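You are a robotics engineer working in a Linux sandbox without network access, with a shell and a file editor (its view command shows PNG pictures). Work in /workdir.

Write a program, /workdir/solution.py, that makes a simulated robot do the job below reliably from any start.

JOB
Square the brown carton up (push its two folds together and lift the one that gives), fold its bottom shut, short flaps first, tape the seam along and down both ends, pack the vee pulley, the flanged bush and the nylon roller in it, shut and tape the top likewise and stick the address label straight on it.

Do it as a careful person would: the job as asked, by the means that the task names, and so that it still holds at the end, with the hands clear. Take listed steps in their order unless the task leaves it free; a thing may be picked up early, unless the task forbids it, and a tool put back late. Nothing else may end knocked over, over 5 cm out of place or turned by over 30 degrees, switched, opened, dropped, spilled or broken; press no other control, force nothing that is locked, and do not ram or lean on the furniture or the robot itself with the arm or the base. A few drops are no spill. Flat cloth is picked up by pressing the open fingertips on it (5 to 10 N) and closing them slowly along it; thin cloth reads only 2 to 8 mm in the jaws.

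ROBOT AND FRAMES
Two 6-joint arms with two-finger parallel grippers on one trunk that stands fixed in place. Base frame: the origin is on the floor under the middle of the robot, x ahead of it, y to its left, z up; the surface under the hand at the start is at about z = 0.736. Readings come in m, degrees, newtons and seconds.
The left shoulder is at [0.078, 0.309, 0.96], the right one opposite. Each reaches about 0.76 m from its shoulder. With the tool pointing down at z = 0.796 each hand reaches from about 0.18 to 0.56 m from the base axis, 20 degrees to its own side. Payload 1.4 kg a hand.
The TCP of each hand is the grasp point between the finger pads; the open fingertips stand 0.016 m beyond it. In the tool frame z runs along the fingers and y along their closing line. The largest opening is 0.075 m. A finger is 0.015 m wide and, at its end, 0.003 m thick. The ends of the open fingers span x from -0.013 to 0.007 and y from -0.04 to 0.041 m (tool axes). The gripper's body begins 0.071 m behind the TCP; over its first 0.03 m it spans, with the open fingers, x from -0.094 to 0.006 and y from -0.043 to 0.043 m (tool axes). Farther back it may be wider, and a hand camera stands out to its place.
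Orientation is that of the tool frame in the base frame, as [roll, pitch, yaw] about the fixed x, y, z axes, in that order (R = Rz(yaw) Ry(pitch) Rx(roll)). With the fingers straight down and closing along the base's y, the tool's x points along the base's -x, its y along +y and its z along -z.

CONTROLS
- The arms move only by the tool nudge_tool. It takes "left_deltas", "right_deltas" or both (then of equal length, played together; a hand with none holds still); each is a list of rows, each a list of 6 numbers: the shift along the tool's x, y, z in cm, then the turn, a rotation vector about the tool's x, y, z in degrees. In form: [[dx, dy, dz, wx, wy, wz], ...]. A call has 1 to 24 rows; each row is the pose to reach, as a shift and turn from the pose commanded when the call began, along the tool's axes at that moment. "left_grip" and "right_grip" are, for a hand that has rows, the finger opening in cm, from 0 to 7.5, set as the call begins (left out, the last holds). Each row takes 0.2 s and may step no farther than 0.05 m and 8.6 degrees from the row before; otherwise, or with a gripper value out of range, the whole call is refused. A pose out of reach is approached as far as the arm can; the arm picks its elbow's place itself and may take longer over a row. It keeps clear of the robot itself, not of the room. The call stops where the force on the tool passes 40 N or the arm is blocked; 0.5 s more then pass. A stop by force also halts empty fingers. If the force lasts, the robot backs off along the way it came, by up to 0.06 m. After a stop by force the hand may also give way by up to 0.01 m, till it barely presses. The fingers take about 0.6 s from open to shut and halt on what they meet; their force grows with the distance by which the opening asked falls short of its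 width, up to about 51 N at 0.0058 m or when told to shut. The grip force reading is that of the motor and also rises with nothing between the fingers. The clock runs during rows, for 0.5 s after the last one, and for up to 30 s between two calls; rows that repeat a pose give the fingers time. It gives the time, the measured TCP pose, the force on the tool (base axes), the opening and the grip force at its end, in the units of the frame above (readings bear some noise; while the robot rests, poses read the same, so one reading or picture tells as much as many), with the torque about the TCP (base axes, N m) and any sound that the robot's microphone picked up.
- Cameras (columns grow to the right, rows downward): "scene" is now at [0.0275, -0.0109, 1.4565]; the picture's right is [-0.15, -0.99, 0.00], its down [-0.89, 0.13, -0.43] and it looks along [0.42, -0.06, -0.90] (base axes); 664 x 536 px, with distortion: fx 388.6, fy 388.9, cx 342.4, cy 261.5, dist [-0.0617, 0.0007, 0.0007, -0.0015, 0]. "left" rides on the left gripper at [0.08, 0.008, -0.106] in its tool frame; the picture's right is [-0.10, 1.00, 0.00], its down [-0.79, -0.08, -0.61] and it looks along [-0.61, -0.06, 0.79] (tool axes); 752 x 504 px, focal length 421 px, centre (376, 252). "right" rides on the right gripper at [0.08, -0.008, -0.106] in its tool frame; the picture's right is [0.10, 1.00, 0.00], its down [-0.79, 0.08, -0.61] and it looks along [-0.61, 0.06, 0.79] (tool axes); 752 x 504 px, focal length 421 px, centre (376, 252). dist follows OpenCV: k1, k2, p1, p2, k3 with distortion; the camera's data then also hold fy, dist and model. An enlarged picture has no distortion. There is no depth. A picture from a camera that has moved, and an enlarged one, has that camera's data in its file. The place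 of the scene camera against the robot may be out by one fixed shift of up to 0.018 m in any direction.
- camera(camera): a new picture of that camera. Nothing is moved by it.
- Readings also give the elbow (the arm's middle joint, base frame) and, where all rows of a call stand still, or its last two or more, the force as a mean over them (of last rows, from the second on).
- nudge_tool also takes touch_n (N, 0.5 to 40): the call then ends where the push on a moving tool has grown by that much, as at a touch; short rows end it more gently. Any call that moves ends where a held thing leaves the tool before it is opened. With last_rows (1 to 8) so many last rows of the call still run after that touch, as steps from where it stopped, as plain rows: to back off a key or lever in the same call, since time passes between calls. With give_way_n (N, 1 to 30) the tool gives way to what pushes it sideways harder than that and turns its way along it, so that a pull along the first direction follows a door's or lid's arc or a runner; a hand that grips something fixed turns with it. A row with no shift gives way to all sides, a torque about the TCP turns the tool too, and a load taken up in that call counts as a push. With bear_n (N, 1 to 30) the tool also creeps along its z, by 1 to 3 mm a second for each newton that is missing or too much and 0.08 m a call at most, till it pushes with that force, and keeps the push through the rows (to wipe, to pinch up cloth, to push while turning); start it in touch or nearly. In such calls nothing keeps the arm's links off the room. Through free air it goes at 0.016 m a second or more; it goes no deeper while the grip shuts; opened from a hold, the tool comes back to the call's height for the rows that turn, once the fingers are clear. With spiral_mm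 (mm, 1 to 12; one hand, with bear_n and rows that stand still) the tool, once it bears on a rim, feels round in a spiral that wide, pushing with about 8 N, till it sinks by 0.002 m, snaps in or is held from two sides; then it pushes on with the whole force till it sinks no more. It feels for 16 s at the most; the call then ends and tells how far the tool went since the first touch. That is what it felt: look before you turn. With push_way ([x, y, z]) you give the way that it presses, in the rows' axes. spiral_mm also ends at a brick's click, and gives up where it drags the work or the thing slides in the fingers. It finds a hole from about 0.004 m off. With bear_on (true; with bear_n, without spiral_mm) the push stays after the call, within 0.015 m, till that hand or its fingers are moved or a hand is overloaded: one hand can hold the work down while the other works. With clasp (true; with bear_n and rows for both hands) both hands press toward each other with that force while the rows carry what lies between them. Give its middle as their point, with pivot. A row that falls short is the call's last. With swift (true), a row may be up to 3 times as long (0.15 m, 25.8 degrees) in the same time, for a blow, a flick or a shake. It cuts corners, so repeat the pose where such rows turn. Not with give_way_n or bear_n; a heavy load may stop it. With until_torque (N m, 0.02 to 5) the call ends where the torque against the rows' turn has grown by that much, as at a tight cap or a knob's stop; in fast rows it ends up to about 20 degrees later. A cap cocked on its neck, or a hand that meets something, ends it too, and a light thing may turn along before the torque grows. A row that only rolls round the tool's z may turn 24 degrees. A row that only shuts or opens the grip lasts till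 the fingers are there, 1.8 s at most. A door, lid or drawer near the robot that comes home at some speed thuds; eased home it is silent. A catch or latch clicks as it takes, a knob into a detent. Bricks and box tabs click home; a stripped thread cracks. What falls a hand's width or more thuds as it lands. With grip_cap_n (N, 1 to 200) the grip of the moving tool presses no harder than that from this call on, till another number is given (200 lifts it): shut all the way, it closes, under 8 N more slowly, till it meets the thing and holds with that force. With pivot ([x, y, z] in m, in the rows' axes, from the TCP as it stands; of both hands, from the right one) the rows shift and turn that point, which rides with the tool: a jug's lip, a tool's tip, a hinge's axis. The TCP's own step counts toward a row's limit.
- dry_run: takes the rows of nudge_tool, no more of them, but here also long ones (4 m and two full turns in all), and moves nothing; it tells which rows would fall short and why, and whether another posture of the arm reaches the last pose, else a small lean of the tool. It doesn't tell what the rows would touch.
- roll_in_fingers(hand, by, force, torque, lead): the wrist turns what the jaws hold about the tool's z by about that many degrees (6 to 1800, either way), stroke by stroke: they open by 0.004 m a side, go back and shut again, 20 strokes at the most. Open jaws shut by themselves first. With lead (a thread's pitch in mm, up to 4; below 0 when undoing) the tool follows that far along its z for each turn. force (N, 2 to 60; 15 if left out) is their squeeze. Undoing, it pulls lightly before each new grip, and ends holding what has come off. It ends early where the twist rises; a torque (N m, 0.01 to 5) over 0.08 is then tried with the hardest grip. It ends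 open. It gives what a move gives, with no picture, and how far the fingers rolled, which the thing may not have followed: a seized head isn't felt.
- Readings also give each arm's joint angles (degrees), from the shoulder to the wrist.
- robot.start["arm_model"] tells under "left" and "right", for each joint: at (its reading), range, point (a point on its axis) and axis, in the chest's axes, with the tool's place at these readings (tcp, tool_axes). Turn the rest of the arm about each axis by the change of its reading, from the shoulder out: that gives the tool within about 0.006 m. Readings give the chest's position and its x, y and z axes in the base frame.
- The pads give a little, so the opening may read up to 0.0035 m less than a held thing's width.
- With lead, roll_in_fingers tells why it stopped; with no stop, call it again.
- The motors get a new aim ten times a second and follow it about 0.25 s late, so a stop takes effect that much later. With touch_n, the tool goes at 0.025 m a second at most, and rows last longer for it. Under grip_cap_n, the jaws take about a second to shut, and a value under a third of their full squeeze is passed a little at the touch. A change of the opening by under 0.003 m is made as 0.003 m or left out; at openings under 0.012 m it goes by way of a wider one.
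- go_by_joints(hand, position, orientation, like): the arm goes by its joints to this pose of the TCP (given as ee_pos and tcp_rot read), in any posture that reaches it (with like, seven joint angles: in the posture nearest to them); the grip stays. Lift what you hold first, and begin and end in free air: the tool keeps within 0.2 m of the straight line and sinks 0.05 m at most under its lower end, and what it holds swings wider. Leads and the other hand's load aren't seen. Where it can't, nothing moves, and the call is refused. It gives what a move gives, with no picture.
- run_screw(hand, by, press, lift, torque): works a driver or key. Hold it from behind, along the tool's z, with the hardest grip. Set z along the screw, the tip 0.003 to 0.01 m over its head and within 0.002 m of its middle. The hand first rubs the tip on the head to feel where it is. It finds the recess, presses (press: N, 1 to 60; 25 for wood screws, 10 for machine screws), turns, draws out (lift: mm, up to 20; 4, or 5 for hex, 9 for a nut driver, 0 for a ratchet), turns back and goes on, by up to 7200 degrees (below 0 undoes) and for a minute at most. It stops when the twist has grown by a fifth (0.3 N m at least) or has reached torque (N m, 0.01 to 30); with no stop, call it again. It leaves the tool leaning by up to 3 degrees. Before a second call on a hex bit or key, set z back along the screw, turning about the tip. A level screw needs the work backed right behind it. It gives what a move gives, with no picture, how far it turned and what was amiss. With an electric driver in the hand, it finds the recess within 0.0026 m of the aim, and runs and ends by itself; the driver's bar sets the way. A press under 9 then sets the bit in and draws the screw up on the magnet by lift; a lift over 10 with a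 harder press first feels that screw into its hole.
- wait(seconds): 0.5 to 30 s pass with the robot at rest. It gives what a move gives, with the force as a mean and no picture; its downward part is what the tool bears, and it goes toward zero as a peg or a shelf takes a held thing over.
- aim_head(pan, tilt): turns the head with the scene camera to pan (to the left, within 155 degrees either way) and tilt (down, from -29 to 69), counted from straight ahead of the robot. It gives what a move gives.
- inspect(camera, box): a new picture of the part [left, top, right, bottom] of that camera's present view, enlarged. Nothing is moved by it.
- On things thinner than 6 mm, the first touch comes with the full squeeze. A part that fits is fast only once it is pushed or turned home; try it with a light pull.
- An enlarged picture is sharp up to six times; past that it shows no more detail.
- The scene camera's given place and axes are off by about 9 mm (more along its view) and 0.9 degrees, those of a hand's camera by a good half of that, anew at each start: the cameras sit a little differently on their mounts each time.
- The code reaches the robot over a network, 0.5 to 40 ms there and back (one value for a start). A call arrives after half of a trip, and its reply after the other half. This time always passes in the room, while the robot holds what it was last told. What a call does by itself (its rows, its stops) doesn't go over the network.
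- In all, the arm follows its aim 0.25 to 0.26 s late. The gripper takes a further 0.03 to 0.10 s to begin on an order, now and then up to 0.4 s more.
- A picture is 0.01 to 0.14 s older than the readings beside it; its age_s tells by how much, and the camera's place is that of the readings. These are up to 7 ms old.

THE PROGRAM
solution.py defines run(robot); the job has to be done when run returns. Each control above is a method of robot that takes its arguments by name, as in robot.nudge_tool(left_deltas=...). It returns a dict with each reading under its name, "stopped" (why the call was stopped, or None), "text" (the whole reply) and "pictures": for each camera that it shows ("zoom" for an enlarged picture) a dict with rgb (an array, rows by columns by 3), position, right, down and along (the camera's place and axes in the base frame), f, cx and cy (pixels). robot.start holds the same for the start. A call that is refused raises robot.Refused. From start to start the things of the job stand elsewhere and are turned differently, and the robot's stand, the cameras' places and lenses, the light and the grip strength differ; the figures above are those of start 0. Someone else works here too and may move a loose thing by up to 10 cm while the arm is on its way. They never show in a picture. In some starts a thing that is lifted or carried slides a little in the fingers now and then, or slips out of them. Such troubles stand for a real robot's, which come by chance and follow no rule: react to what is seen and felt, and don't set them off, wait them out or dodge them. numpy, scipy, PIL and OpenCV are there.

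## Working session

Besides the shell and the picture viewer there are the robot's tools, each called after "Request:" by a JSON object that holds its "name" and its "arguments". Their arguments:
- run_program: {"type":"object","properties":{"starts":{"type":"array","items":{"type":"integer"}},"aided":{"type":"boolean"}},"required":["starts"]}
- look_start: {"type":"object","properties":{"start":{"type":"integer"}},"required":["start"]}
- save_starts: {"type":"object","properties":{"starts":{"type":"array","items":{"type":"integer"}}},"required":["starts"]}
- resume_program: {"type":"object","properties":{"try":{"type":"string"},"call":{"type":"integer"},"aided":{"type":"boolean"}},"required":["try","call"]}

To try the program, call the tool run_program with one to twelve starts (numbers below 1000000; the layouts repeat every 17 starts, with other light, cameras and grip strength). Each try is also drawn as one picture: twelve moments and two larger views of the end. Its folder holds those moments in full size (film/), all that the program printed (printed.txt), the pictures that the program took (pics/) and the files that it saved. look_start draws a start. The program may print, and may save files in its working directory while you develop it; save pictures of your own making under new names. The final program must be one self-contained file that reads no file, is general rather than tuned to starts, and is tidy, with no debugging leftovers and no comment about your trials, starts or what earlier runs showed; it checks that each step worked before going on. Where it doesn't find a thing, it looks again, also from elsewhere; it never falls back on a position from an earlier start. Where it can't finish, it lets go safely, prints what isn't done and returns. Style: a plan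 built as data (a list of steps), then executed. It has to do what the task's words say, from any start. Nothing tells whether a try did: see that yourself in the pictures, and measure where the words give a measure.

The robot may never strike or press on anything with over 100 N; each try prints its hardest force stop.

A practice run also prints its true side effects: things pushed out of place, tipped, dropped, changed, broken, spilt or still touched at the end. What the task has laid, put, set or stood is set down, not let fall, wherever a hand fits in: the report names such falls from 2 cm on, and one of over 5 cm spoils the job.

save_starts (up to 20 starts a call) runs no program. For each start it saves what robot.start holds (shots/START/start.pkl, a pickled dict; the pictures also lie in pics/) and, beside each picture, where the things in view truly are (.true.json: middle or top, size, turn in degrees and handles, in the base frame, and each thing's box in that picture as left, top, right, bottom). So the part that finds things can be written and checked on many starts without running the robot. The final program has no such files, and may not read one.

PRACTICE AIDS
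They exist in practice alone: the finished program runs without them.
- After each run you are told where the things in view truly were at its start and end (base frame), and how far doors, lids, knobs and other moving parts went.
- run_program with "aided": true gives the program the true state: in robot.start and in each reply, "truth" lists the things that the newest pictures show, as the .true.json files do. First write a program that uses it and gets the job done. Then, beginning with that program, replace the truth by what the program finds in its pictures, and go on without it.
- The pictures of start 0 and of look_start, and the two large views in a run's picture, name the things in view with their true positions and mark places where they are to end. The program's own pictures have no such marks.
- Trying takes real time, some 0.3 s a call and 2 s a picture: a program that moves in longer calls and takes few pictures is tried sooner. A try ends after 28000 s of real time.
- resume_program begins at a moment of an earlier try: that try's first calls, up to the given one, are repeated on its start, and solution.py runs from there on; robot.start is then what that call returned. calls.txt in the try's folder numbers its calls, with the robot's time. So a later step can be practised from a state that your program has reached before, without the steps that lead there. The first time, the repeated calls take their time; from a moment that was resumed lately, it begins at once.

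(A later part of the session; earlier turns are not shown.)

```bash
cd /workdir && cat src/job.py src/motion.py
```

```text
# ---------------------------------------------------------------- what the robot knows


class Job:
    """The robot, and the things on the table as they were last seen.

    `flat` and `upright` are the carton as it is to lie for squaring and to stand for all that follows.
    """

    PARKED = {"left": np.array([-25.0, -10, 100, 60, 90, 0]), "right": np.array([-50.0, -10, 100, 60, 90, 0])}

    def __init__(self, robot):
        self.robot, self.rig = robot, Rig(robot)
        self.eyes = Eyes(self.rig)
        self.table, self.edge, self.drawings, self.things = 0.74, None, [], {}
        self.flat = self.upright = self.gun_home = None

    @property
    def carton(self):
        return self.things["carton"]

    @carton.setter
    def carton(self, carton):
        self.things["carton"] = carton

    def room(self, *but, sunk=0.0):
        """Boxes for the table, the robot's stand, the neighbour's bench and all things but those named or held."""
        fixed = [block([-1, -2, 0], [2, 2, self.table - sunk]), block([-0.2, -0.43, 0], [0.173, 0.43, 0.91]),
                 block([0, 0.38, 0], [2, 2, self.table + 0.07]), block([0.6, 0.38, 0], [2, 2, self.table + 0.3])]
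        but += tuple(hand.holds for hand in self.rig.hands)
        return fixed + [b for name, thing in self.things.items() if name not in but for b in thing.boxes()]

    def inset(self, point):
        """How far a point lies inside the table's edge."""
        return cv2.pointPolygonTest(self.edge, (float(point[0]), float(point[1])), True)

    def park(self, *hands):
        away = {h: self.PARKED[h.name] for h in hands or self.rig.hands if np.abs(h.q - self.PARKED[h.name]).max() > 5}
        if away:
            self.rig.travel(away, self.room())

    def approach(self, ways, gap=None):
        """Bring the hands through free air to where their ways begin."""
        self.rig.travel({hand: way[0] for hand, way in ways.items()}, self.room(), None if gap is None else dict.fromkeys(ways, gap))

    def show(self, hand, point, offset):
        """Aim a hand's camera at a point, from about that offset."""
        place, axes = self.eyes.mounts[hand]
        self.approach({hand: self.rig.plan(hand, [Goal(point + offset, [(axes[:, 2], -unit(offset), 1.0)], local=place)], self.room(), margin=0.03)})

    def back_off(self):
        """Ease off, let go of whatever is not being carried, put down what is, and clear the table."""
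        rig = self.rig
        free = [hand for hand in rig.hands if not hand.holds or hand.gap < 0.01]
        for hand in free:
            hand.carry()
        low = [hand for hand in rig.hands if hand.place()[2] < self.table + 0.27]
        if low:
            rig.follow({hand: rig.shifted(hand, 0 * UP) for hand in low}, step=0.015)
            rig.play({hand: [hand.aim] for hand in low}, {hand: min(OPEN, hand.gap + 0.02) for hand in free})
            out = {hand: -0.05 * hand.arm.fk(hand.q)[1][:, 2] * (hand in free) for hand in low}
            rig.follow({hand: rig.shifted(hand, out[hand] + 0.01 * UP, out[hand] + 0.08 * UP) for hand in low}, step=0.015)
        self.park(*free)
        for hand in rig.hands:
            if hand.holds:
                hand.lay_down()
        self.park()
        for hand in rig.hands:
            rig.settle(hand)

    def let_go(self, hands, gap=OPEN, rise=0.06):
        self.rig.play({hand: [hand.aim] for hand in hands}, dict.fromkeys(hands, gap))
        self.rig.follow({hand: self.rig.shifted(hand, 0.02 * UP, rise * UP) for hand in hands}, step=0.02)

    def accept(self, name, fit, thing, least=0.6):
        """Take a thing's new place if the picture bears it out."""
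        agreement, shown = fit.agreement(thing)
        fit_note(self, name, fit, thing, agreement, shown)  #D
        if agreement < least or shown < 0.25:
            raise Failed(f"the {name} is not to be seen")
        self.things[name] = thing
        return thing

    def see_carton(self, *guesses, skew=True, flaps=()):
        """Find the carton near one of the guesses, with its skew and the angles of its half shut long flaps and of those named."""
        guesses = guesses or [self.carton]
        flaps = list(flaps) + [side for side in (FRONT, BACK) if 15 < guesses[0].flaps[side] < 70]
        view, colours, arms = self.eyes.sight(guesses[0].centre, 0.62)
        drawn = grown(view.outline(self.drawings), 5) & colours.brown
        fit = Fit((view, solid(colours.brown) & ~drawn, (colours.wood | ~arms) & ~drawn & (colours.light > -0.8)))

        def near(guess):
            def changed(x):
                moved = guess.moved(x[:3]).but(skew=max(Carton.FLAT, guess.skew + x[3]))
                return moved.folded(dict(zip(flaps, guess.flaps[flaps] + x[4:]))).resting(self.table)
            return fit.best(changed, [0.015, 0.015, 5, 8 * (skew and guess.flaps[::2].max() < 90)] + [10] * len(flaps))

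        found = max(map(near, guesses), key=fit.score)
        if fit.agreement(found)[0] < 0.88:
            shifts = np.linspace(-0.1, 0.1, 7)
            strewn = [guess.moved([x, y, yaw]) for guess in guesses for x in shifts for y in shifts for yaw in range(-30, 31, 15)]
            found = max([found, *map(near, sorted(strewn, key=fit.score)[-4:])], key=fit.score)
        return self.accept("carton", fit, found, 0.75)

    def see_gun(self, hand=None):
        """Find the gun by its red hub and handle."""
        middle = self.things["gun"].foot if "gun" in self.things else None
        view, colours, arms = self.eyes.sight(middle, 0.55, hand)
        chart = Chart(self.table + 0.045, 0.002, y=(0.25, -0.85))
        reds = [oblong(rim) for rim in chart.patches(grown(view.sample(chart.points, colours.red.astype(np.uint8)), 1))[:2]]
        if len(reds) < 2:
            raise Failed("the gun is not to be seen")
        hub, handle = (red[0] for red in sorted(reds, key=lambda red: red[2] / (red[3] + 1e-6)))
        axes = turn(UP, azimuth(hub - handle) - 12.5)
        guess = Gun((hub - axes @ Gun.ROLL) * [1, 1, 0] + self.table * UP, axes)
        fit = Fit((view, colours.red, colours.wood | ~arms))
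        return self.accept("gun", fit, fit.best(guess.moved, [0.008, 0.008, 4]))

    def see_label(self):
        """Find the label as a white sheet with the dark feeder round its far end."""
        middle = self.things["label"].at(Label.HEIGHT * UP) if "label" in self.things else None
        view, colours, arms = self.eyes.sight(middle, 0.35)
        shown = ~arms & ~grown(view.outline(self.things["leaflet"].hulls()), 6)
        chart = Chart(self.table + Label.HEIGHT, 0.004, (0.8, 0.3), (0.3, -0.7))
        white, dark = (view.sample(chart.points, (mask & shown).astype(np.float32)) for mask in (colours.white, colours.light < -0.4))
        middle = chart.point(cv2.minMaxLoc(blur(white, 5) * blur(dark, 11))[3]) - Label.HEIGHT * UP
        fit = Fit((view, solid(colours.white & shown), shown))
        found = [fit.best(Label(middle, turn(UP, yaw)).moved, [0.01, 0.01, 10]) for yaw in (-40, 0, 40)]
        return self.accept("label", fit, max(found, key=fit.score))

    def see_part(self, name, hand=None):
        """Find a part: from the hand or the head where it was, or else anywhere on the table."""
        known = [(self.things[name].foot, 0.03 if hand else 0.14)] if name in self.things else []
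        for near, reach in known + [(np.array([0.47, y, self.table]), 0.28) for y in (0.05, -0.45) if not hand]:
            view, colours, _ = self.eyes.sight(near, 2.3 * reach, hand)
            part, score = PARTS[name].spotted(view, colours, near, reach)
            rival = max(other.spotted(view, colours, part.foot, 0.01)[1] for other in PARTS.values() if other is not PARTS[name])
            fit_note(self, name, None, part, score, rival)  #D
            if score > max(rival - 0.1, 0.4 if hand else 0.5):
                self.things[name] = part
                return part
        raise Failed(f"the {name} is not to be seen")
# ---------------------------------------------------------------- moving

OPEN = 0.075


class Failed(Exception):
    """A step did not work out."""


def legs(ways, first, last=None):
    """A part of each hand's way."""
    return {hand: way[first:last] for hand, way in ways.items()}


def first_that_works(attempt, choices, trouble):
    for choice in choices:
        try:
            return attempt(*choice)
        except Failed:
            continue
    raise Failed(trouble)


class Hand:
    """One arm's readings and what it was last told.

    `stated` is the arm as the robot believes it to be, `arm` as the cameras show it to be.
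    """

    def __init__(self, name, start):
        self.name = name
        self.side = 1 if name == "left" else -1
        self.arm = self.stated = Arm(start["arm_model"][name], np.array(start["chest position"]))
        self.read(start)
        self.aim, self.lead, self.opening = self.q, np.zeros(6), self.gap
        self.carry()

    def carry(self, name=None, load=(), weight=0.0, at=TCP):
        """Note what the hand holds: balls that cover it and where its weight acts, in the tool's axes."""
        self.holds, self.load, self.burden, self.lay_down = name, list(load), (weight * UP, at), None

    def read(self, reply):
        self.q = np.array(reply[self.name + "_joint angles"], float)[Arm.LIVE]
        self.force = np.array(reply[self.name + "_ft_force"], float)
        self.gap = float(reply[self.name + "_finger_gap"])

    def within(self, q):
        return np.clip(q, *(self.arm.range + [2.5, -2.5]).T)

    def rows(self, track):
        """Rows for nudge_tool that take the aim along the track; each joint is led on by what its friction holds it back."""
        start = last = self.stated.fk(self.aim + self.lead)
        rows = []
        for q in track:
            wanted = np.clip(self.lead + q - self.aim, -Arm.FRICTION, Arm.FRICTION)
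            for share in (1, 0.5, 0.25, 0):
                lead = self.lead + share * (wanted - self.lead)
                pose = self.stated.fk(q + lead)
                if np.all(np.array(apart(last, pose)) < [0.049, 8.4]):
                    break
            self.aim, self.lead, last = q, lead, pose
            rows.append(np.r_[100 * start[1].T @ (pose[0] - start[0]), np.degrees(rotvec(start[1].T @ pose[1]))].tolist())
        return rows

    def place(self, local=TIP):
        p, R = self.arm.fk(self.q)
        return p + R @ local

    def lags(self):
        return np.any(np.array(apart(self.arm.fk(self.pushing(self.q, *self.burden)), self.arm.fk(self.aim))) > [0.035, 9])

    def pushing(self, q, force, local=TIP):
        """The aim at which the soft joints stand at q while the tool's point pushes with that force."""
        p, R, points, axes, _ = self.arm.chain(q)
        return q + np.degrees(cross(axes, p + R @ local - points) @ force / Arm.STIFFNESS)

    def balls(self, q=None, room=0.015):
        shape = self.arm.shape(self.opening, self.load)
        centres = self.arm.cover(self.arm.chain(self.q if q is None else q), shape)
        return [ball(c, r + room) for c, r in zip(centres, shape[2])]


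class Rig:
    """Both arms, moved by joint angles."""

    def __init__(self, robot):
        self.robot = robot
        self.left, self.right = self.hands = Hand("left", robot.start), Hand("right", robot.start)
        self.heard = ""

    def other(self, hand):
        return self.right if hand is self.left else self.left

    def note(self, reply):
        self.left.read(reply)
        self.right.read(reply)
        self.heard = str(reply.get("heard") or self.heard)
        return reply

    def wait(self, seconds):
        self.note(self.robot.wait(seconds=seconds))

    def play(self, tracks, grips=None, **options):
        """Send equally long lists of joint angles, one entry a row."""
        for first in range(0, len(next(iter(tracks.values()))), 24):
            args, told = dict(options), {hand: (hand.aim, hand.lead, hand.opening) for hand in tracks}
            for hand, track in tracks.items():
                args[hand.name + "_deltas"] = hand.rows(track[first:first + 24])
                if grips and hand in grips and first == 0:
                    hand.opening = grips[hand]
                    args[hand.name + "_grip"] = 100 * grips[hand]
            try:
                reply = self.note(self.robot.nudge_tool(**args))
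            except self.robot.Refused:
                for hand in tracks:
                    hand.aim, hand.lead, hand.opening = told[hand]
                raise
            short = [h for h in tracks if any(key.startswith(h.name + " hand out of reach") for key in reply)]
            for hand in tracks:
                if reply["stopped"]:
                    hand.aim, hand.lead = hand.q, np.zeros(6)
                elif hand in short:
                    self.settle(hand)
            slid = re.search(r"row (\d+).*left the tool", reply["stopped"] or "")
            if slid and not any(hand.holds for hand in tracks):
                return self.follow(legs(tracks, first + int(slid.group(1)) - 1), step=0.015)
            if reply["stopped"] or short:
                raise Failed("an arm was stopped" if reply["stopped"] else "an arm fell short")

    def settle(self, hand):
        """Make the arm's present pose its aim."""
        hand.aim, hand.lead = hand.within(hand.q), np.zeros(6)
        p, R = hand.stated.fk(hand.aim)
        try:
            self.note(self.robot.go_by_joints(hand=hand.name, position=p.tolist(), like=np.insert(hand.aim, 2, 0).tolist(),
                                              orientation=Rot.from_matrix(R).as_euler("xyz", degrees=True).tolist()))
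        except self.robot.Refused:
            pass

    def tracks(self, ways, step, swing):
        """Cut lists of joint angles into rows of at most so many metres and degrees; the hands keep in step."""
        legs = max(len(way) for way in ways.values())
        ways = {h: [h.aim] + [h.within(way[min(i, len(way) - 1)]) for i in range(legs)] for h, way in ways.items()}
        tracks = {h: [] for h in ways}
        for i in range(legs):
            n, excess = 1, 1.0
            while True:
                n = int(np.ceil(n * excess))
                part = {h: np.linspace(way[i], way[i + 1], n + 1) for h, way in ways.items()}
                poses = [[h.arm.fk(q) for q in qs] for h, qs in part.items()]
                excess = max(max(d / step, a / swing) for ps in poses for d, a in map(apart, ps, ps[1:]))
                if excess <= 1:
                    break
            for h in ways:
                tracks[h] += list(part[h][1:])
        return tracks

    def follow(self, ways, step=0.03, swing=7.0, grips=None, rest=0, **options):
        """Go through lists of joint angles, then stand still for `rest` rows."""
        self.play({h: track + track[-1:] * rest for h, track in self.tracks(ways, step, swing).items()}, grips, **options)

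    def grip(self, hand, gap, **options):
        self.play({hand: [hand.aim]}, {hand: gap}, **options)

    def plan(self, hand, goals, boxes, gap=None, seed=None, tips=False, within=180, **options):
        """Aims for the joints at which the hand meets the goals, within so many degrees, and pushes with their forces."""
        planner = Planner(hand.arm, hand.arm.shape(hand.opening if gap is None else gap, hand.load, tips), goals, boxes, **options)
        Q = planner.solve(seed)[0]
        miss, depth, askew = planner.faults(Q)
        plan_note(hand, planner, Q, miss.max(), depth.max())  #D
        if miss.max() > 0.008 or depth.max() > 0.003 or np.any(askew > within):
            raise Failed(f"the {hand.name} hand has no room or no reach")
        return np.array([hand.pushing(q, goal.force, goal.local) + hand.pushing(q, *hand.burden) - q for q, goal in zip(Q, goals)])

    def shifted(self, hand, *shifts):
        """Joint angles that take the hand from where it is by these shifts, keeping its attitude as far as it can."""
        p, R = hand.arm.fk(hand.q)
        goals = [Goal(p + shift, oriented(R, 0.5), local=TCP, weight=1.0) for shift in shifts]
        return [hand.pushing(q, *hand.burden) for q in Planner(hand.arm, hand.arm.shape(0), goals, [ball(-UP, 0)]).solve(hand.q)[0]]

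    def routes(self, targets, boxes, gaps):
        """Ways for the hands to go one after the other, in the order given."""
        at, ways = {h: h.q for h in (self.left, self.right)}, {}
        for hand, q in targets.items():
            other = self.other(hand)
            shape = hand.arm.shape(gaps.get(hand, hand.opening), hand.load)
            routers = (Router(hand.arm, shape, boxes + other.balls(at[other], 0.01), hand.q, q, margin) for margin in (0.03, 0.012))
            ways[hand] = next(filter(None, map(Router.solve, routers)), None)
            if ways[hand] is None:
                return None
            at[hand] = q
        return ways

    def travel(self, targets, boxes, grips=None):
        """Take the hands through free air to the given joint angles; fingers shut on setting off and open on arriving."""
        closing = {h: gap for h, gap in (grips or {}).items() if gap < h.opening}
        opening = {h: gap for h, gap in (grips or {}).items() if gap > h.opening}
        ways = self.routes(targets, boxes, closing)
        if ways is None and len(targets) > 1:
            ways = self.routes(dict(reversed(targets.items())), boxes, closing)
        if ways is None:
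            raise Failed("no free way for the arm")
        turns = [ways]
        if len(ways) > 1 and min(self.between(*qs) for qs in zip(*map(self.tracks(ways, 0.03, 8).get, (self.left, self.right)))) < 0.04:
            turns = [{hand: way} for hand, way in ways.items()]
        for moving in turns:
            self.follow(moving, step=0.04, swing=7.0, grips=closing)
        if any(hand.lags() for hand in targets):
            self.wait(1)
        for hand in filter(Hand.lags, targets):
            self.settle(hand)
            raise Failed("an arm has not arrived")
        if opening:
            self.play({h: [h.aim] for h in opening}, opening)

    def between(self, left, right):
        """The room between the two arms at these postures."""
        centres, radii = (np.array(part) for part in list(zip(*self.right.balls(right, 0)))[::3])
        return (Obstacles(self.left.balls(left, 0)).gaps(centres).min(axis=1) - radii).min()
```

View /workdir/runs/078_start13/film.png

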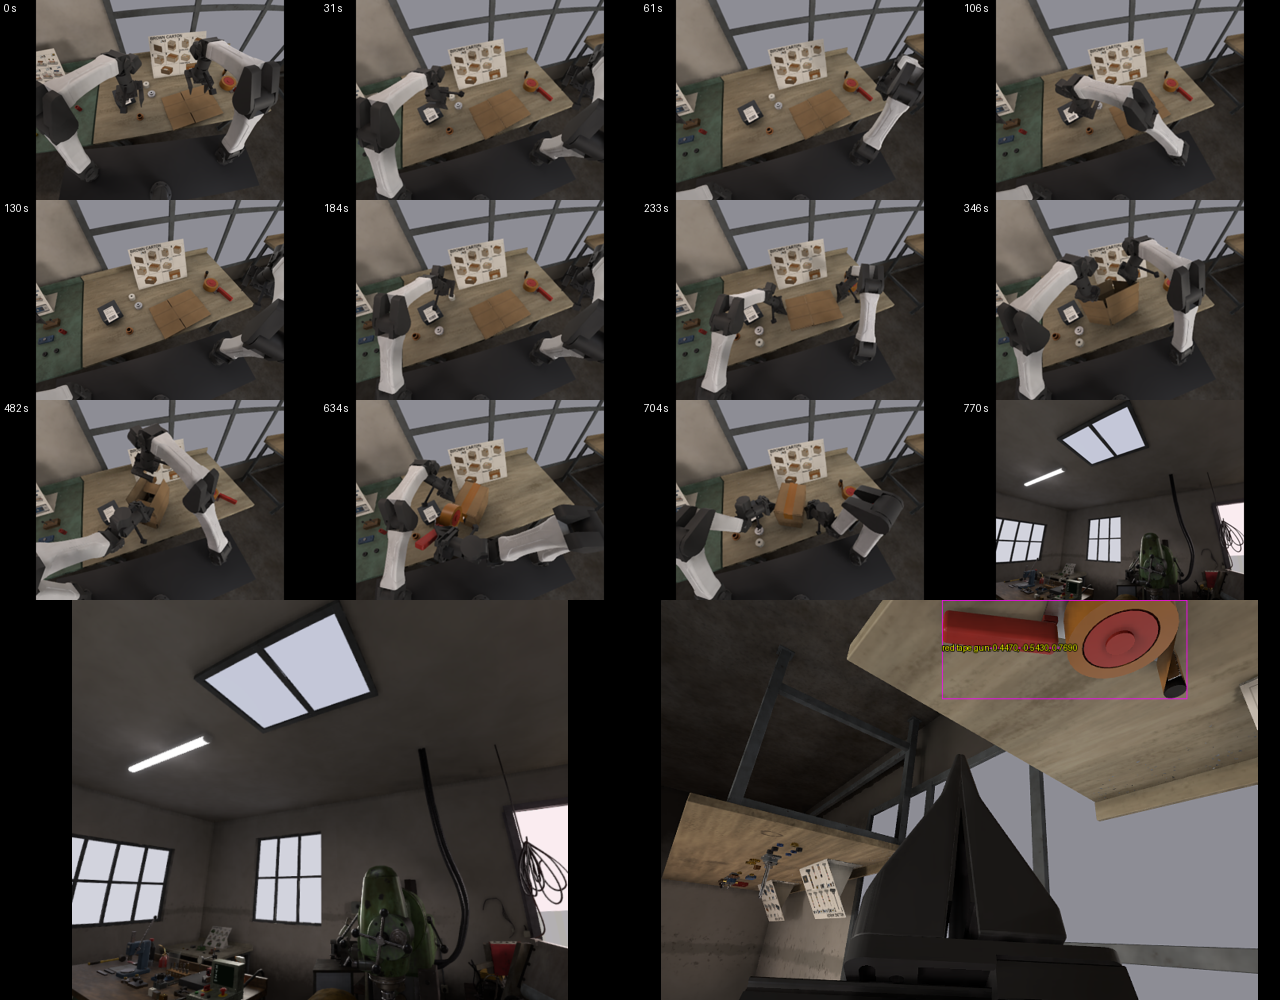

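```bash
cd /workdir && sed -n '/== 11/,$p' runs/078_start13/say.txt | cut -c1-230 | grep -v "plan " | head -70; cat dev/debug.py
```

```text
285 == 11 tape the bottom t=557
287 see gun a=0.86 s=0.93 [ 0.444 -0.546  0.743] 39 err [-3  0] -1.7
289 see carton a=0.99 s=0.96 [ 0.446 -0.069  0.866] az=-36 nz=0 th=86 [53 85 51 85]
291 front down [ 0.455 -0.072  0.864] az=-36 nz=0 th=88 [90 94 44 95] gaps 30 0 lag [ 4  0 -6] [ -7 -18 -38]
294 both down [ 0.455 -0.071  0.864] az=-36 nz=0 th=88 [90 94 90 95] gaps 40 0 lag [-25  -1 -40] [ -7 -20 -39]
296 shut [ 0.455 -0.071  0.864] az=-36 nz=0 th=88 [90 94 90 95] gaps 40 0 lag [-51   4 -69] [-1  0  0]
298 see carton a=0.99 s=0.75 [ 0.445 -0.07   0.866] az=-35 nz=0 th=86 [90 90 90 90] err [-9  1  2] 1.1 th -2 fl [ 0 -4  0 -5]
300 see gun a=0.86 s=0.93 [ 0.444 -0.546  0.743] 40 err [-3  0] -1.3
305 gun taken gap 21.8 roller [ 352 -265 -131] true [ 326 -370 -270] F [-0. -1. -6.] [ 0.454 -0.071  0.864] az=-36 nz=0 th=88 [90 94 90 95]
308 gun ready gap 21.8 roller [147   1 -44] true [141   3 -42] F [ 0. -0. -3.] [ 0.454 -0.071  0.864] az=-36 nz=0 th=88 [90 94 90 95]
312 drift seen [138  -2 -41] FK [147   2 -44] true [141   3 -42] [0.87 0.72 0.91]
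313 ! nudge_tool stopped=None {'heard': 'rip, rip'}
314 ! nudge_tool stopped=None {'heard': 'rip, rip, rip'}
314 gun far end gap 21.8 roller [35 -2 10] true [30 -4 13] F [3. 2. 3.] [ 0.455 -0.072  0.864] az=-36 nz=0 th=88 [90 94 90 95]
319 drift seen [29 -6 12] FK [35 -2 10] true [30 -4 13] [0.86 0.72 0.92]
320 ! nudge_tool stopped=None {'heard': 'rip, rip, rip, rip'}
321 ! nudge_tool stopped=None {'heard': 'rip, rip, rip'}
322 gun seam gap 21.8 roller [-132    5  -19] true [-136    0  -20] F [ 0.  1. -2.] [ 0.454 -0.072  0.864] az=-36 nz=0 th=88 [90 94 90 95]
324 drift seen [-135   -3  -20] FK [-133    5  -19] true [-136    0  -20] [0.92 0.69 0.91]
325 ! nudge_tool stopped=None {'heard': 'rip, rip'}
325 gun near end gap 21.8 roller [-108    4  -51] true [-121    2  -52] F [-6. -0. -1.] [ 0.457 -0.072  0.864] az=-34 nz=0 th=88 [90 94 90 95]
326 gun cut gap 21.8 roller [-107    5  -55] true [-120    3  -56] F [-3.  0. -4.] [ 0.458 -0.072  0.864] az=-34 nz=0 th=88 [90 94 90 95]
327 ! nudge_tool stopped=None {'heard': 'snap'}
327 gun cut gap 21.8 roller [-107    5  -54] true [-121    3  -56] F [-5. -0. -6.] [ 0.458 -0.072  0.864] az=-34 nz=0 th=88 [90 94 90 95]
334 gun laid gap 21.8 roller [ 350 -265 -145]
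339 see carton a=0.96 s=0.96 [ 0.448 -0.072  0.866] az=-33 nz=0 th=86 [90 90 90 90]
341 tape [0.64 0.62 0.58 0.41 0.39 0.38 0.37 0.34 0.32 0.31 0.29]
344 tape [0.73 0.75 0.62]
345 == 12 tip the carton on its end t=680
347 see carton a=0.95 s=0.96 [ 0.448 -0.072  0.866] az=-33 nz=0 th=86 [90 90 90 90]
349 clasped [ 0.457 -0.072  0.864] az=-33 nz=0 th=88 [90 94 90 95] gaps 0 0 lag [ -7 -37   7] [ 6 28 30]
350 down [ 0.451 -0.076  0.864] az=-21 nz=0 th=88 [90 94 90 95] gaps 0 0 lag [ -1 -35   6] [-3 21 18]
354 see carton a=0.96 s=0.97 [ 0.441 -0.076  0.866] az=-20 nz=0 th=86 [90 90 90 90]
356 clasped [ 0.451 -0.076  0.864] az=-22 nz=0 th=88 [90 94 90 95] gaps 0 0 lag [-14 -31  -1] [-4 27 24]
357 down [ 0.442 -0.073  0.849] az=-19 nz=89 th=88 [90 94 90 94] gaps 0 0 lag [-10 -37   1] [ 4 20 14]
361 see carton a=0.77 s=0.91 [ 0.418 -0.063  0.866] az=-20 nz=0 th=86 [90 90 90 90] err [-24  10  17] 125.6 th -2 fl [ 0 -3  0 -4]
361 at failure [ 0.442 -0.073  0.849] az=161 nz=90 th=88 [90 93 90 94] gaps 0 0 lag [ 3  0 -8] [-1 -1  2]
362 FAILED the carton has not tipped <- tip_over
366 see carton a=0.79 s=0.91 [ 0.418 -0.063  0.866] az=-20 nz=0 th=86 [90 90 90 90] err [-24  10  17] 125.6 th -2 fl [ 0 -3  0 -4]
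368 clasped [ 0.444 -0.069  0.849] az=-19 nz=90 th=88 [90 94 90 93] gaps 0 0 lag [-13 -28   5] [-6 31 28]
369 down [ 0.435 -0.074  0.829] az=-19 nz=1 th=92 [ 1 -1 -1  1] gaps 0 0 lag [ -9 -35  11] [ 0 21 13]
373 see carton a=0.90 s=0.97 [ 0.414 -0.07   0.866] az=-16 nz=0 th=86 [90 90 90 90] err [-12   2  75] 0.5 th -6 fl [89 91 91 89]
373 at failure [ 0.426 -0.072  0.79 ] az=-17 nz=0 th=92 [ 1 -1 -1  1] gaps 0 0 lag [ 0 -1 -1] [1 0 2]
374 FAILED the carton has not tipped <- tip_over
378 see carton a=0.91 s=0.97 [ 0.414 -0.07   0.866] az=-16 nz=0 th=86 [90 90 90 90] err [-12   2  75] 0.5 th -6 fl [89 91 91 89]
380 clasped [ 0.427 -0.072  0.79 ] az=-17 nz=0 th=92 [ 4 -1  3  1] gaps 0 0 lag [-13 -27   8] [-4 27 25]
381 down [ 0.407 -0.06   0.849] az=-21 nz=45 th=92 [ 2 -1  2  1] gaps 0 0 lag [-14 -37  -2] [ 4 18  5]
385 see carton a=0.82 s=0.96 [ 0.404 -0.068  0.866] az=-13 nz=0 th=86 [90 90 90 90] err [-11   2  75] 0.3 th -6 fl [89 91 88 89]
385 at failure [ 0.415 -0.07   0.79 ] az=-13 nz=0 th=92 [ 1 -1  2  1] gaps 0 0 lag [ 0  0 -1] [1 0 1]
386 FAILED the carton has not tipped <- tip_over
import pickle, json, time, sys
np.set_printoptions(precision=3, suppress=True, linewidth=170)
STD = set("stopped text clock truth pictures".split()) | {"chest position", "chest axes", "head pan, tilt"} | {
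    f"{h}_{k}" for h in ("left", "right") for k in ("ee_pos", "tcp_rot", "ft_force", "wrist_torque", "finger_gap", "gripper_force", "joint angles", "elbow")}
LOG = []
def say(*a):
    LOG.append(f"{SPY.n if SPY else 0} " + " ".join(str(x) for x in a))
    if globals().get("LOUD"): print(LOG[-1])
SPY = None
class Spy:
    def __init__(self, robot, base=0):
        global SPY
        SPY = self
        self._r, self.log, self.Refused, self.n = robot, [], robot.Refused, base
        self.start = dict(robot.start); self.truth, self.fresh, self.states, self.clock = {}, {}, {}, 0
        self._take(self.start)
    def _take(self, r):
        self.clock = r.get("clock", self.clock)
        if r.get("truth"):
            self.fresh = {t["name"]: t for t in r["truth"]}; self.truth.update(self.fresh)
    def __getattr__(self, name):
        if name.startswith("__") or name == "roller": raise AttributeError(name)
        def call(**kw):
            self.n += 1
            r = getattr(self._r, name)(**kw)
            self._take(r)
            for cam, pic in r.get("pictures", {}).items():
                if name in ("camera", "inspect") and not globals().get("DRY"):
                    stem = f"p{self.n:04d}_{kw['camera'][0]}{'z' if cam == 'zoom' else ''}"
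                    cv2.imwrite(stem + ".png", np.asarray(pic["rgb"])[..., ::-1], [cv2.IMWRITE_PNG_COMPRESSION, 1])
                    json.dump({k: np.asarray(v).tolist() for k, v in pic.items() if k != "rgb"}, open(stem + ".json", "w"))
            self.log.append((self.n, name, kw, {k: v for k, v in r.items() if k not in ("pictures", "text")}))
            extra = {k: v for k, v in r.items() if k not in STD and "joints allow" not in k and "stops so" not in k and "mean force" not in k and "stopped in" not in k}
            if name not in ("inspect", "camera") and (extra or r["stopped"]):
                say(f"! {name} stopped={str(r['stopped'])[:90]} {extra}"[:260])
            return r
        return call
    def save(self):
        pickle.dump(self.log, open("log.pkl", "wb")); pickle.dump(self.states, open("states.pkl", "wb")); open("say.txt", "w").write("\n".join(LOG) + "\n")

def freeze(o, memo):
    if isinstance(o, Spy): return ("@robot",)
    if isinstance(o, dict): return ("@dict", [(freeze(k, memo), freeze(v, memo)) for k, v in o.items()])
    if isinstance(o, (list, tuple, set)): return ("@" + type(o).__name__, [freeze(v, memo) for v in o])
    if type(o).__name__ in globals() and hasattr(o, "__dict__"):
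        if id(o) in memo: return ("@ref", id(o))
        memo.add(id(o)); d = dict(o.__dict__)
        if "rgb" in d: d["rgb"] = d["rgb"].shape
        return ("@obj", id(o), type(o).__name__, freeze(d, memo))
    return ("@raw", o)
def thaw(f, memo):
    k = f[0]
    if k == "@robot": return SPY
    if k == "@dict": return {thaw(a, memo): thaw(b, memo) for a, b in f[1]}
    if k in ("@list", "@tuple", "@set"): return {"@list": list, "@tuple": tuple, "@set": set}[k](thaw(v, memo) for v in f[1])
    if k == "@ref": return memo[f[1]]
    if k == "@obj":
        o = memo[f[1]] = globals()[f[2]].__new__(globals()[f[2]]); o.__dict__.update(thaw(f[3], memo))
        if f[2] == "Part": o.__dict__.update({k: v for p in PARTS.values() if p.radius == o.radius for k, v in p.__dict__.items() if k not in ("foot", "axes")})
        if "rgb" in o.__dict__: o.rgb = np.zeros(o.rgb, np.uint8)
        return o
    return f[1]
def step_note(job, index, what):
    SPY.states[index] = (SPY.n, pickle.dumps(freeze(job, set()))); say(f"== {index} {what} t={SPY.clock:.0f}"); SPY.save()
    return index == globals().get("UNTIL")
def begin(robot):
    if "RESUME" not in globals():
        robot = Spy(robot); return robot, Job(robot), 0
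    robot = Spy(robot, RESUME[1]); job = thaw(pickle.loads(bytes.fromhex(RESUME[2])), {})
    job.rig.__dict__.setdefault("heard", "")
    if not globals().get("DRY"): job.rig.note(robot.start)
    for k, v in globals().get("FRESH", {}).items(): job.__dict__.setdefault(k, v)
    return robot, job, RESUME[0]
def fail_note(job, trouble):
    import traceback
    if not globals().get("DRY") and "carton" in job.things: st(job, "at failure"); job.eyes.look(job.carton.centre, 0.9)
    say("FAILED", trouble, "<-", " ".join(f.name for f in traceback.extract_tb(trouble.__traceback__)[1:])); SPY.save()
_run = run
def run(robot):
    try:
        _run(robot)
        if not globals().get("DRY"): SPY.camera(camera="scene"); robot.aim_head(pan=-150, tilt=-20)
    finally: SPY.save()

def true_carton(like):
    T = {n[13:]: t for n, t in SPY.fresh.items() if n.startswith("brown carton")}
    old = {n[13:]: t for n, t in SPY.truth.items() if n.startswith("brown carton")}
    th = [t["now"] if "back" not in n else 180 - t["now"] for n, t in list(T.items()) + list(old.items()) if "wall" in n]
    if not th: return None
    th = th[0]; model, names, P = Carton(np.zeros(3), np.eye(3), th), ["front", "right", "back", "left"], []
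    for n, t in T.items():
        w = (n or "front wall").split()
        if w[-1] == "wall": P.append((model.wall(names.index(w[0]))[0], t["centre"]))
        if w[-1] == "flap": P.append((model.flap(names.index(w[0]) + 4 * (w[1] == "top"))[0], t["pivot"]))
        if n == "inside": P.append((model.wall(0)[0] + [0, 0.0765, 0.042], t["top"]))
    if len(P) < 3 or np.linalg.svd(np.diff([p[0] for p in P], axis=0))[1][1] < 0.02: return None
    A, B = (np.array(x) for x in zip(*P))
    axes = Rot.align_vectors(B - B.mean(0), A - A.mean(0))[0].as_matrix(); centre = B.mean(0) - axes @ A.mean(0)
    sides = ["front", "right", "back", "left"]; ends = ["bottom", "top"]
    if axes[:, 2] @ like.n < 0:
        axes = axes * [1, -1, -1]; th = 180 - th; sides = ["back", "right", "front", "left"]; ends = ends[::-1]
    if axes[:, 0] @ like.u < 0:
        axes = axes * [-1, -1, 1]; sides = sides[2:] + sides[:2]
    return Carton(centre, axes, th, [old.get(f"{s} {e} flap", {"now": 0})["now"] for e in ends for s in sides])
def brief(c):
    return f"{c.centre.round(3)} az={azimuth(c.u if abs(c.u[2]) < 0.7 else cross(c.w, UP)):.0f} nz={np.degrees(np.arccos(np.clip(c.n[2], -1, 1))):.0f} th={c.skew:.0f} {c.flaps[:4].round().astype(int)}"
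def mm(v): return (1000 * np.asarray(v)).round().astype(int)
def st(job, tag, pic=False, size=0.5):
    c = true_carton(job.carton); L, R = job.rig.hands
    lag = lambda h: mm(job.carton.axes.T @ (h.arm.fk(h.aim)[0] - h.arm.fk(h.q)[0]))
    say(tag, c and brief(c), f"gaps {L.gap*1000:.0f} {R.gap*1000:.0f} lag", lag(L), lag(R))
    if pic and globals().get("PICS"):
        job.eyes.picture(pic) if isinstance(pic, str) else job.eyes.look((c or job.carton).centre + 0.03 * UP, size)
TRUE_NAMES = {"gun": "red tape gun", "label": "address label"}
def fit_note(job, name, fit, thing, agreement, shown):
    s = f"see {name} a={agreement:.2f} s={shown:.2f} "
    if name == "carton":
        c = true_carton(thing); s += brief(thing)
        if c: s += f" err {mm(thing.centre - c.centre)} {np.degrees(rotvec(thing.axes @ c.axes.T))[2]:.1f} th {thing.skew - c.skew:.0f} fl {(thing.flaps - c.flaps)[:4].round().astype(int)}"
    else:
        t = SPY.fresh.get(TRUE_NAMES.get(name, name)); s += f"{thing.foot.round(3)} {azimuth(thing.axes[:, 0]):.0f}"
        if t: s += f" err {mm((thing.at([0.0965 * (name == 'leaflet'), 0, 0]) - t['centre'])[:2])} {wrap(azimuth(thing.axes[:, 0]) - t['yaw'], 90) * (name not in PARTS):.1f}"
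    say(s)
    if fit and not globals().get("DRY"):
        for i, (view, like, unlike) in enumerate(fit.evidence):
            im = view.rgb.copy(); m = view.outline(thing.hulls()) > 0
            im[(like == 0) & (unlike == 0), 2] = 160; im[(like > 0) & ~grown(like, -1)] = 0, 255, 0; im[m & ~grown(m, -1)] = 255, 0, 0
            cv2.imwrite(f"p{SPY.n:04d}_fit{i}.jpg", im[..., ::-1])
def plan_note(hand, planner, Q, miss, depth):
    off = max([np.degrees(np.arccos(np.clip(hand.arm.fk(q)[1] @ a @ b, -1, 1))) for q, g in zip(Q, planner.goals) for a, b, _ in g.along] + [0])
    if miss > 0.003 or depth > -0.003 or off > 20:
        f = sys._getframe(2)
        while f.f_code.co_name.startswith("<"): f = f.f_back
        if f.f_code.co_name in ("facing", "clasp_ways", "label_way") and "clasp" not in [f.f_back.f_code.co_name]: return
        say(f"plan {hand.name} in {f.f_code.co_name}: miss {1000*miss:.0f} depth {1000*depth:.0f} off {off:.0f}")
def calib_note(eyes, x, r, ties):
    t = SPY.truth.get("address label")
    say("calib ties", len(ties), "med", np.median(np.abs(r)).round(2), "tips", r[67:75].round(1), "max", np.abs(x).max().round(1), "table err", t and mm(0.74 + 0.007 * x[6] - t["centre"][2] + 0.075))
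def gun_note(job, tag, camera, pic=False):
    g, R, c = SPY.fresh.get("red tape gun") or SPY.fresh.get("tape gun"), job.rig.right, job.carton
    t = true_carton(c); s = f"gun {tag} gap {R.gap*1000:.1f} roller {mm(c.axes.T @ (R.place(in_hand(Gun.ROLLER)) - c.rim))}"
    SPY.roller = true_roller(job)
    if g and t: s += f" true {SPY.roller} F {(c.axes.T @ R.force).round()} {brief(t)}"
    say(s)
    if pic: job.eyes.picture("right")
def true_roller(job):
    g, t, R = SPY.fresh.get("red tape gun"), true_carton(job.carton), job.rig.right
    if not g or not t: return None
    M = R.arm.fk(R.q)[1]; pitch = np.degrees(np.arcsin(M[:, 0] @ t.u)); gx = heading(g["yaw"]) * abs(sin(pitch)) - cos(pitch) * UP
    gz = unit(-M[:, 2] + (M[:, 2] @ gx) * gx)
    return mm(t.axes.T @ (g["centre"] + np.column_stack([gx, cross(gz, gx), gz]) @ (Gun.ROLLER - 0.029 * UP) - t.rim))
def drift_note(job, fit, gun, hub):
    c = job.carton; fit_note(job, "held", fit, gun, *fit.agreement(gun)); LOG.pop()
    say("drift seen", mm(c.axes.T @ (gun.at(Gun.ROLLER) - c.rim)), "FK", mm(c.axes.T @ (job.rig.right.place(in_hand(Gun.ROLLER)) - c.rim)), "true", getattr(SPY, "roller", None), np.round([*fit.agreement(gun), hub], 2))
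def tape_note(job, view, line, contrast):
    say("tape", contrast.round(2)); c = job.carton
    if globals().get("DRY"): return
    Y, Z = np.meshgrid(0.08 - np.arange(160) * 0.001, 0.005 - np.arange(110) * 0.001)
    im = view.sample(c.rim + np.dstack([Y * 0 + line[0][0], Y, Z]) @ c.axes.T)
    if line[0][0] < 0:
        Y, X = np.meshgrid(0.08 - np.arange(160) * 0.001, 0.11 - np.arange(220) * 0.001)
        SPY.strip = np.vstack([view.sample(c.rim + np.dstack([X, Y, Y * 0]) @ c.axes.T), im])
    else: cv2.imwrite(f"tape{SPY.n:04d}.png", np.vstack([im[::-1], SPY.strip])[..., ::-1])
def part_note(job, name):
    t, c = SPY.fresh.get(name), true_carton(job.carton)
    if t: say(name, t["centre"], "tilt", t["tilt"], c and mm(c.axes.T @ (t["centre"] - c.centre)))
def label_note(job):
    t, c, k = SPY.fresh.get("address label"), job.carton, SPY.fresh.get("brown carton")
    if t and k: say("LABEL", mm(c.axes.T @ (np.array(t["centre"]) - k["centre"] - 0.0765 * c.w)), round(wrap(t["yaw"] - k["yaw"], 90), 1), t.get("tilt"))
```

```bash
cd /workdir && cat dev/tile.py dev/lay.py && ls runs/078_start13/p036* runs/078_start14/p035* runs/078_start16/p032* && cat src/things.py
```

```text
#!/usr/bin/env python3
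"""tile.py RUN[_START] cols scale [f] [call numbers or a-b ...] -> my/a.png ; f = fit pictures"""
import sys,glob,os
from PIL import Image,ImageDraw
os.path.exists("/workdir/my/a.png") and os.remove("/workdir/my/a.png")
n,_,st=sys.argv[1].partition('_')
n=max(int(x.split('_')[0]) for x in os.listdir('/workdir/runs')) if n=='last' else int(n)
run=sorted(glob.glob(f'/workdir/runs/{n:03d}_start{st or "*"}'))[0]
cols=int(sys.argv[2]);sc=float(sys.argv[3]); args=[a for a in sys.argv[4:] if a!='f']
num=lambda f:int(os.path.basename(f)[1:5])
fs={num(f):f for f in glob.glob(run+'/p[0-9]*.png')}
if 'f' in sys.argv: fs.update({num(f):f for f in glob.glob(run+'/p[0-9]*fit0.jpg')})
sel=[fs[k] for a in args or ['0-9999'] for k in sorted(fs) if int(a.split('-')[0])<=k<=int(a.split('-')[-1])]
ims=[Image.open(f) for f in sel]
w=int(max(i.size[0] for i in ims)*sc);h=int(max(i.size[1] for i in ims)*sc)
W=Image.new('RGB',(w*min(cols,len(ims)),h*((len(ims)+cols-1)//cols)))
for j,(f,im) in enumerate(zip(sel,ims)):
    im=im.resize((int(im.size[0]*sc),int(im.size[1]*sc)),Image.LANCZOS)
    d=ImageDraw.Draw(im);d.rectangle([0,0,62,12],fill='black');d.text((1,0),os.path.basename(f)[:-4],fill='yellow')
    W.paste(im,((j%cols)*w,(j//cols)*h))
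W.save('/workdir/my/a.png');print(run,len(sel),W.size)
import sys, json, glob, pickle
sys.path.insert(0, "/workdir/dev")
import build
exec(compile(build.source(), "src", "exec"))
def layout(s):
    T = {}
    for f in sorted(glob.glob(f"/workdir/shots/{s}/**/*.true.json", recursive=True)):
        d = json.load(open(f)); d = d if isinstance(d, list) else d.get("things", d)
        T.update({t["name"]: t for t in d})
    return T
import os
from PIL import Image
os.path.exists("/workdir/my/a.png") and os.remove("/workdir/my/a.png")
def rundir(r):
    n, _, s = str(r).partition("_")
    return sorted(glob.glob(f"/workdir/runs/{int(n):03d}_start{s or '*'}"))[0]
def state(r, k): return thaw(pickle.loads(pickle.load(open(rundir(r) + "/states.pkl", "rb"))[k][1]), {})
def logof(r): return pickle.load(open(rundir(r) + "/log.pkl", "rb"))
def pic(r, n):
    f = glob.glob(rundir(r) + f"/p{n:04d}_*.png")[0]
    d = json.load(open(f[:-3] + "json")); d["rgb"] = np.array(Image.open(f).convert("RGB")); return d
def save(im, name="a"): Image.fromarray(im).save(f"/workdir/my/{name}.png")
class Replay:
    """Serves one saved picture and the readings before it."""
    Refused = Exception
    def __init__(self, r, n):
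        self.r = [x for k, _, _, x in logof(r) if k == n - 1][0]; self.start = self.r; self.p = pic(r, n); self.t = [x for k, _, _, x in logof(r) if k == n][0]
    def wait(self, **k): return self.r
    def camera(self, camera, **k): return {**self.t, "pictures": {camera: self.p, "zoom": self.p}}
    inspect = camera
def replay(job, r, n):
    global DRY, LOUD
    DRY = LOUD = True; job.robot = job.rig.robot = job.eyes.robot = Spy(Replay(r, n), n - 2); return job
runs/078_start13/p0361_fit0.jpg
runs/078_start13/p0361_sz.json
runs/078_start13/p0361_sz.png
runs/078_start13/p0362_sz.json
runs/078_start13/p0362_sz.png
runs/078_start13/p0366_fit0.jpg
runs/078_start13/p0366_sz.json
runs/078_start13/p0366_sz.png
runs/078_start14/p0353_fit0.jpg
runs/078_start14/p0353_sz.json
runs/078_start14/p0353_sz.png
runs/078_start14/p0354_sz.json
runs/078_start14/p0354_sz.png
runs/078_start14/p0358_fit0.jpg
runs/078_start14/p0358_sz.json
runs/078_start14/p0358_sz.png
runs/078_start16/p0326_fit0.jpg
runs/078_start16/p0326_sz.json
runs/078_start16/p0326_sz.png
runs/078_start16/p0327_sz.json
runs/078_start16/p0327_sz.png
# ---------------------------------------------------------------- the things

FRONT, RIGHT, BACK, LEFT = range(4)


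class Carton:
    """The carton's place and state.

    Its axes run along the seam (u), across it (w) and toward the end that is
    being worked on (n). `skew` is the angle between the front and the left
    wall. `flaps` holds the angles of the four flaps at that end and of the
    four at the other: 0 is open, 90 shut.
    """

    LONG, SHORT, TALL, FLAP, BOARD = 0.21, 0.15, 0.096, 0.075, 0.0035
    FLAT = 2.0

    def __init__(self, centre, axes, skew=90.0, flaps=np.zeros(8)):
        self.centre, self.axes, self.skew, self.flaps = np.array(centre, float), axes, skew, np.array(flaps, float)
        self.u, self.w, self.n = axes.T
        self.rim = self.centre + self.TALL / 2 * self.n
        self.across = self.u * cos(skew) + self.w * sin(skew)

    def but(self, **changes):
        return Carton(**{"centre": self.centre, "axes": self.axes, "skew": self.skew, "flaps": self.flaps, **changes})

    def moved(self, change):
        """The carton shifted along x and y and turned about the upright."""
        return self.but(centre=self.centre + [*change[:2], 0], axes=turn(UP, change[2]) @ self.axes)

    def skewed(self, skew):
        """The carton at another skew, with its front wall where it is."""
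        return self.but(centre=self.centre + self.fold(-1) - self.but(skew=skew).fold(-1), skew=skew)

    def folded(self, angles):
        """The carton with the flaps that are named at these angles."""
        return self.but(flaps=[angles.get(index, angle) for index, angle in enumerate(self.flaps)])

    def other_end(self):
        """The same carton, described from its other end."""
        return self.but(axes=self.axes * [-1, 1, -1], skew=180 - self.skew, flaps=self.flaps[[4, 7, 6, 5, 0, 3, 2, 1]])

    def resting(self, height):
        return self.but(centre=self.centre + (height - np.vstack(self.hulls())[:, 2].min()) * UP)

    def wall(self, side):
        """A wall's middle, its inward normal and half its length."""
        sign = 1 if side in (FRONT, LEFT) else -1
        if side in (FRONT, BACK):
            span, inward, length = self.SHORT * self.across, self.w, self.LONG
        else:
            span, inward, length = self.LONG * self.u, cross(self.across, self.n), self.SHORT
        return self.centre - sign * (span + self.BOARD * inward) / 2, sign * inward, length / 2

    def fold(self, sign):
        """The middle of the left (-1) or right (1) of the two edges along which the carton folds flat."""
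        return self.centre + sign * (self.LONG * self.u + self.SHORT * self.across) / 2

    def flap(self, index, angle=None):
        """The middle of a flap's crease and the flap's axes: to its free edge, to its inside, along the crease."""
        middle, inward, _ = self.wall(index % 4)
        out = self.n if index < 4 else -self.n
        angle = self.flaps[index] if angle is None else angle
        axes = [out * cos(angle) + inward * sin(angle), inward * cos(angle) - out * sin(angle), cross(out, inward)]
        return middle + out * (self.TALL / 2 - 0.004 * (index % 2)), np.transpose(axes)

    def boxes(self):
        out = []
        for side in range(4):
            middle, _, half = self.wall(side)
            out.append(box(middle, self.flap(side, 0)[1], [self.TALL / 2, self.BOARD / 2, half]))
            for hinge, axes in (self.flap(side), self.flap(side + 4)):
                out.append(box(hinge + self.FLAP / 2 * axes[:, 0], axes, [self.FLAP / 2, self.BOARD / 2, half]))
        return out

    def hulls(self):
        panels = [corners(*panel) for panel in self.boxes()]
        return [np.vstack(panels[::3])] + panels[1::3] + panels[2::3]


class Thing:
    """A rigid thing with its own origin and axes. Where it stands on the table, its origin lies on the table."""

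    def __init__(self, foot, axes=np.eye(3)):
        self.foot, self.axes = np.array(foot, float), axes

    def at(self, points):
        return self.foot + np.asarray(points) @ self.axes.T

    def placed(self, foot, axes=np.eye(3)):
        thing = copy.copy(self)
        thing.foot, thing.axes = np.array(foot, float), axes
        return thing

    def moved(self, change):
        """The thing shifted along x and y and, if there is a third number, turned by it."""
        return self.placed(self.foot + [*change[:2], 0], turn(UP, sum(change[2:])) @ self.axes)


class Leaflet(Thing):
    """The leaflet on its stand; x runs back from the middle of its lower edge."""

    def hulls(self):
        return [self.at([[x, y, z] for x, z in ((0, 0), (0.15, 0.265)) for y in (-0.21, 0.21)])]

    def boxes(self):
        board = box(self.at([0.075, 0, 0.132]), self.axes @ turn(EY, 29.5), [0.004, 0.21, 0.155])
        return [board, box(self.at([0.15, 0, 0.08]), self.axes, [0.05, 0.21, 0.08])]


class Label(Thing):
    """The address label on its feeder; x runs from the label's free end into the feeder."""

    LENGTH, WIDTH, HEIGHT = 0.1, 0.062, 0.075

    def sheet(self):
        return box(self.at(self.HEIGHT * UP), self.axes, [self.LENGTH / 2, self.WIDTH / 2, 0])

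    def feeder(self):
        return box(self.at([0.033, 0, self.HEIGHT / 2]), self.axes, [0.059, 0.06, self.HEIGHT / 2])

    def hulls(self):
        return [corners(*self.sheet())]

    def boxes(self):
        return [self.sheet(), self.feeder()]


class Part(Thing):
    """One of the things to pack: a stack of (radius, top), the radius of its bore and its colour.

    It is gripped `hold` above its foot by a hand that leans back by `lean`, as its place in the carton asks.
    """

    PADS = np.array([-0.003, 0, 0.006])

    def __init__(self, stack, bore, colour, hold, lean):
        super().__init__(np.zeros(3))
        self.stack, self.colour, self.hold, self.lean = stack, colour, hold, lean
        self.radius, self.height = stack[0][0], stack[-1][1]
        body = next((radius, top) for radius, top in stack if top > hold)
        self.width, self.circles = 2 * body[0], [body, (bore, self.height)]

    def hulls(self):
        return [self.at(drum(0, radius, top)) for radius, top in self.stack]

    def boxes(self):
        return [box(self.at(self.height / 2 * UP), self.axes, [0.3 * self.radius, 0.3 * self.radius, 0], 0.7 * self.radius)]

    def spotted(self, view, colours, near, reach):
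        """The likeliest place of the part within reach of a point that is level with its foot, and how likely it is, up to 1."""
        chart = Chart(near[2], 0.001, *(near[:2, None] + [reach + 0.03, -reach - 0.03]))
        circles = [roundness(view.sample(chart.points + top * UP, colours.light), radius / chart.step) for radius, top in self.circles]
        coloured = blur(view.sample(chart.points + self.height * UP, getattr(colours, self.colour).astype(np.float32)), 10)
        _, score, _, at = cv2.minMaxLoc((np.mean(circles, axis=0) + np.min(circles, axis=0)) / 2 * np.minimum(3 * coloured, 1))
        return self.placed(chart.point(at)), score


PARTS = {
    "vee pulley": Part([(0.027, 0.018), (0.013, 0.028)], 0.0055, "grey", 0.014, 45),
    "flanged bush": Part([(0.023, 0.005), (0.016, 0.03)], 0.011, "brown", 0.021, 12),
    "nylon roller": Part([(0.022, 0.032)], 0.007, "grey", 0.021, 8),
}


class Gun(Thing):
    """The tape gun as it lies on its side; x runs to its nose."""

    GRIP = np.array([-0.05, -0.018, 0.023])
    ROLL = np.array([0.033, 0.010, 0.029])
    ROLLER = np.array([0.141, -0.050, 0.029])
    MASS = np.array([0.021, -0.005, 0.027])
    WEIGHT, ROLLER_RADIUS, HANDLE = 4.3, 0.012, 0.022
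    BALLS = [(point, 0.032) for point in ROLL + 0.026 * RING[::4]] + [((x, -0.018, 0.029), 0.019) for x in (-0.08, -0.11, -0.14)]
    BALLS += [(ROLLER, 0.03), ((ROLL + 2 * ROLLER) / 3, 0.03)]

    def hulls(self):
        """Its red parts: the handle and the face of the hub."""
        handle = corners([-0.091, -0.018, 0.029], np.eye(3), [0.062, self.HANDLE / 2, 0.016])
        return [self.at(handle), self.at(self.ROLL + 0.024 * UP + 0.0375 * RING)]

    def boxes(self):
        return [ball(self.at(point), radius) for point, radius in self.BALLS]
```

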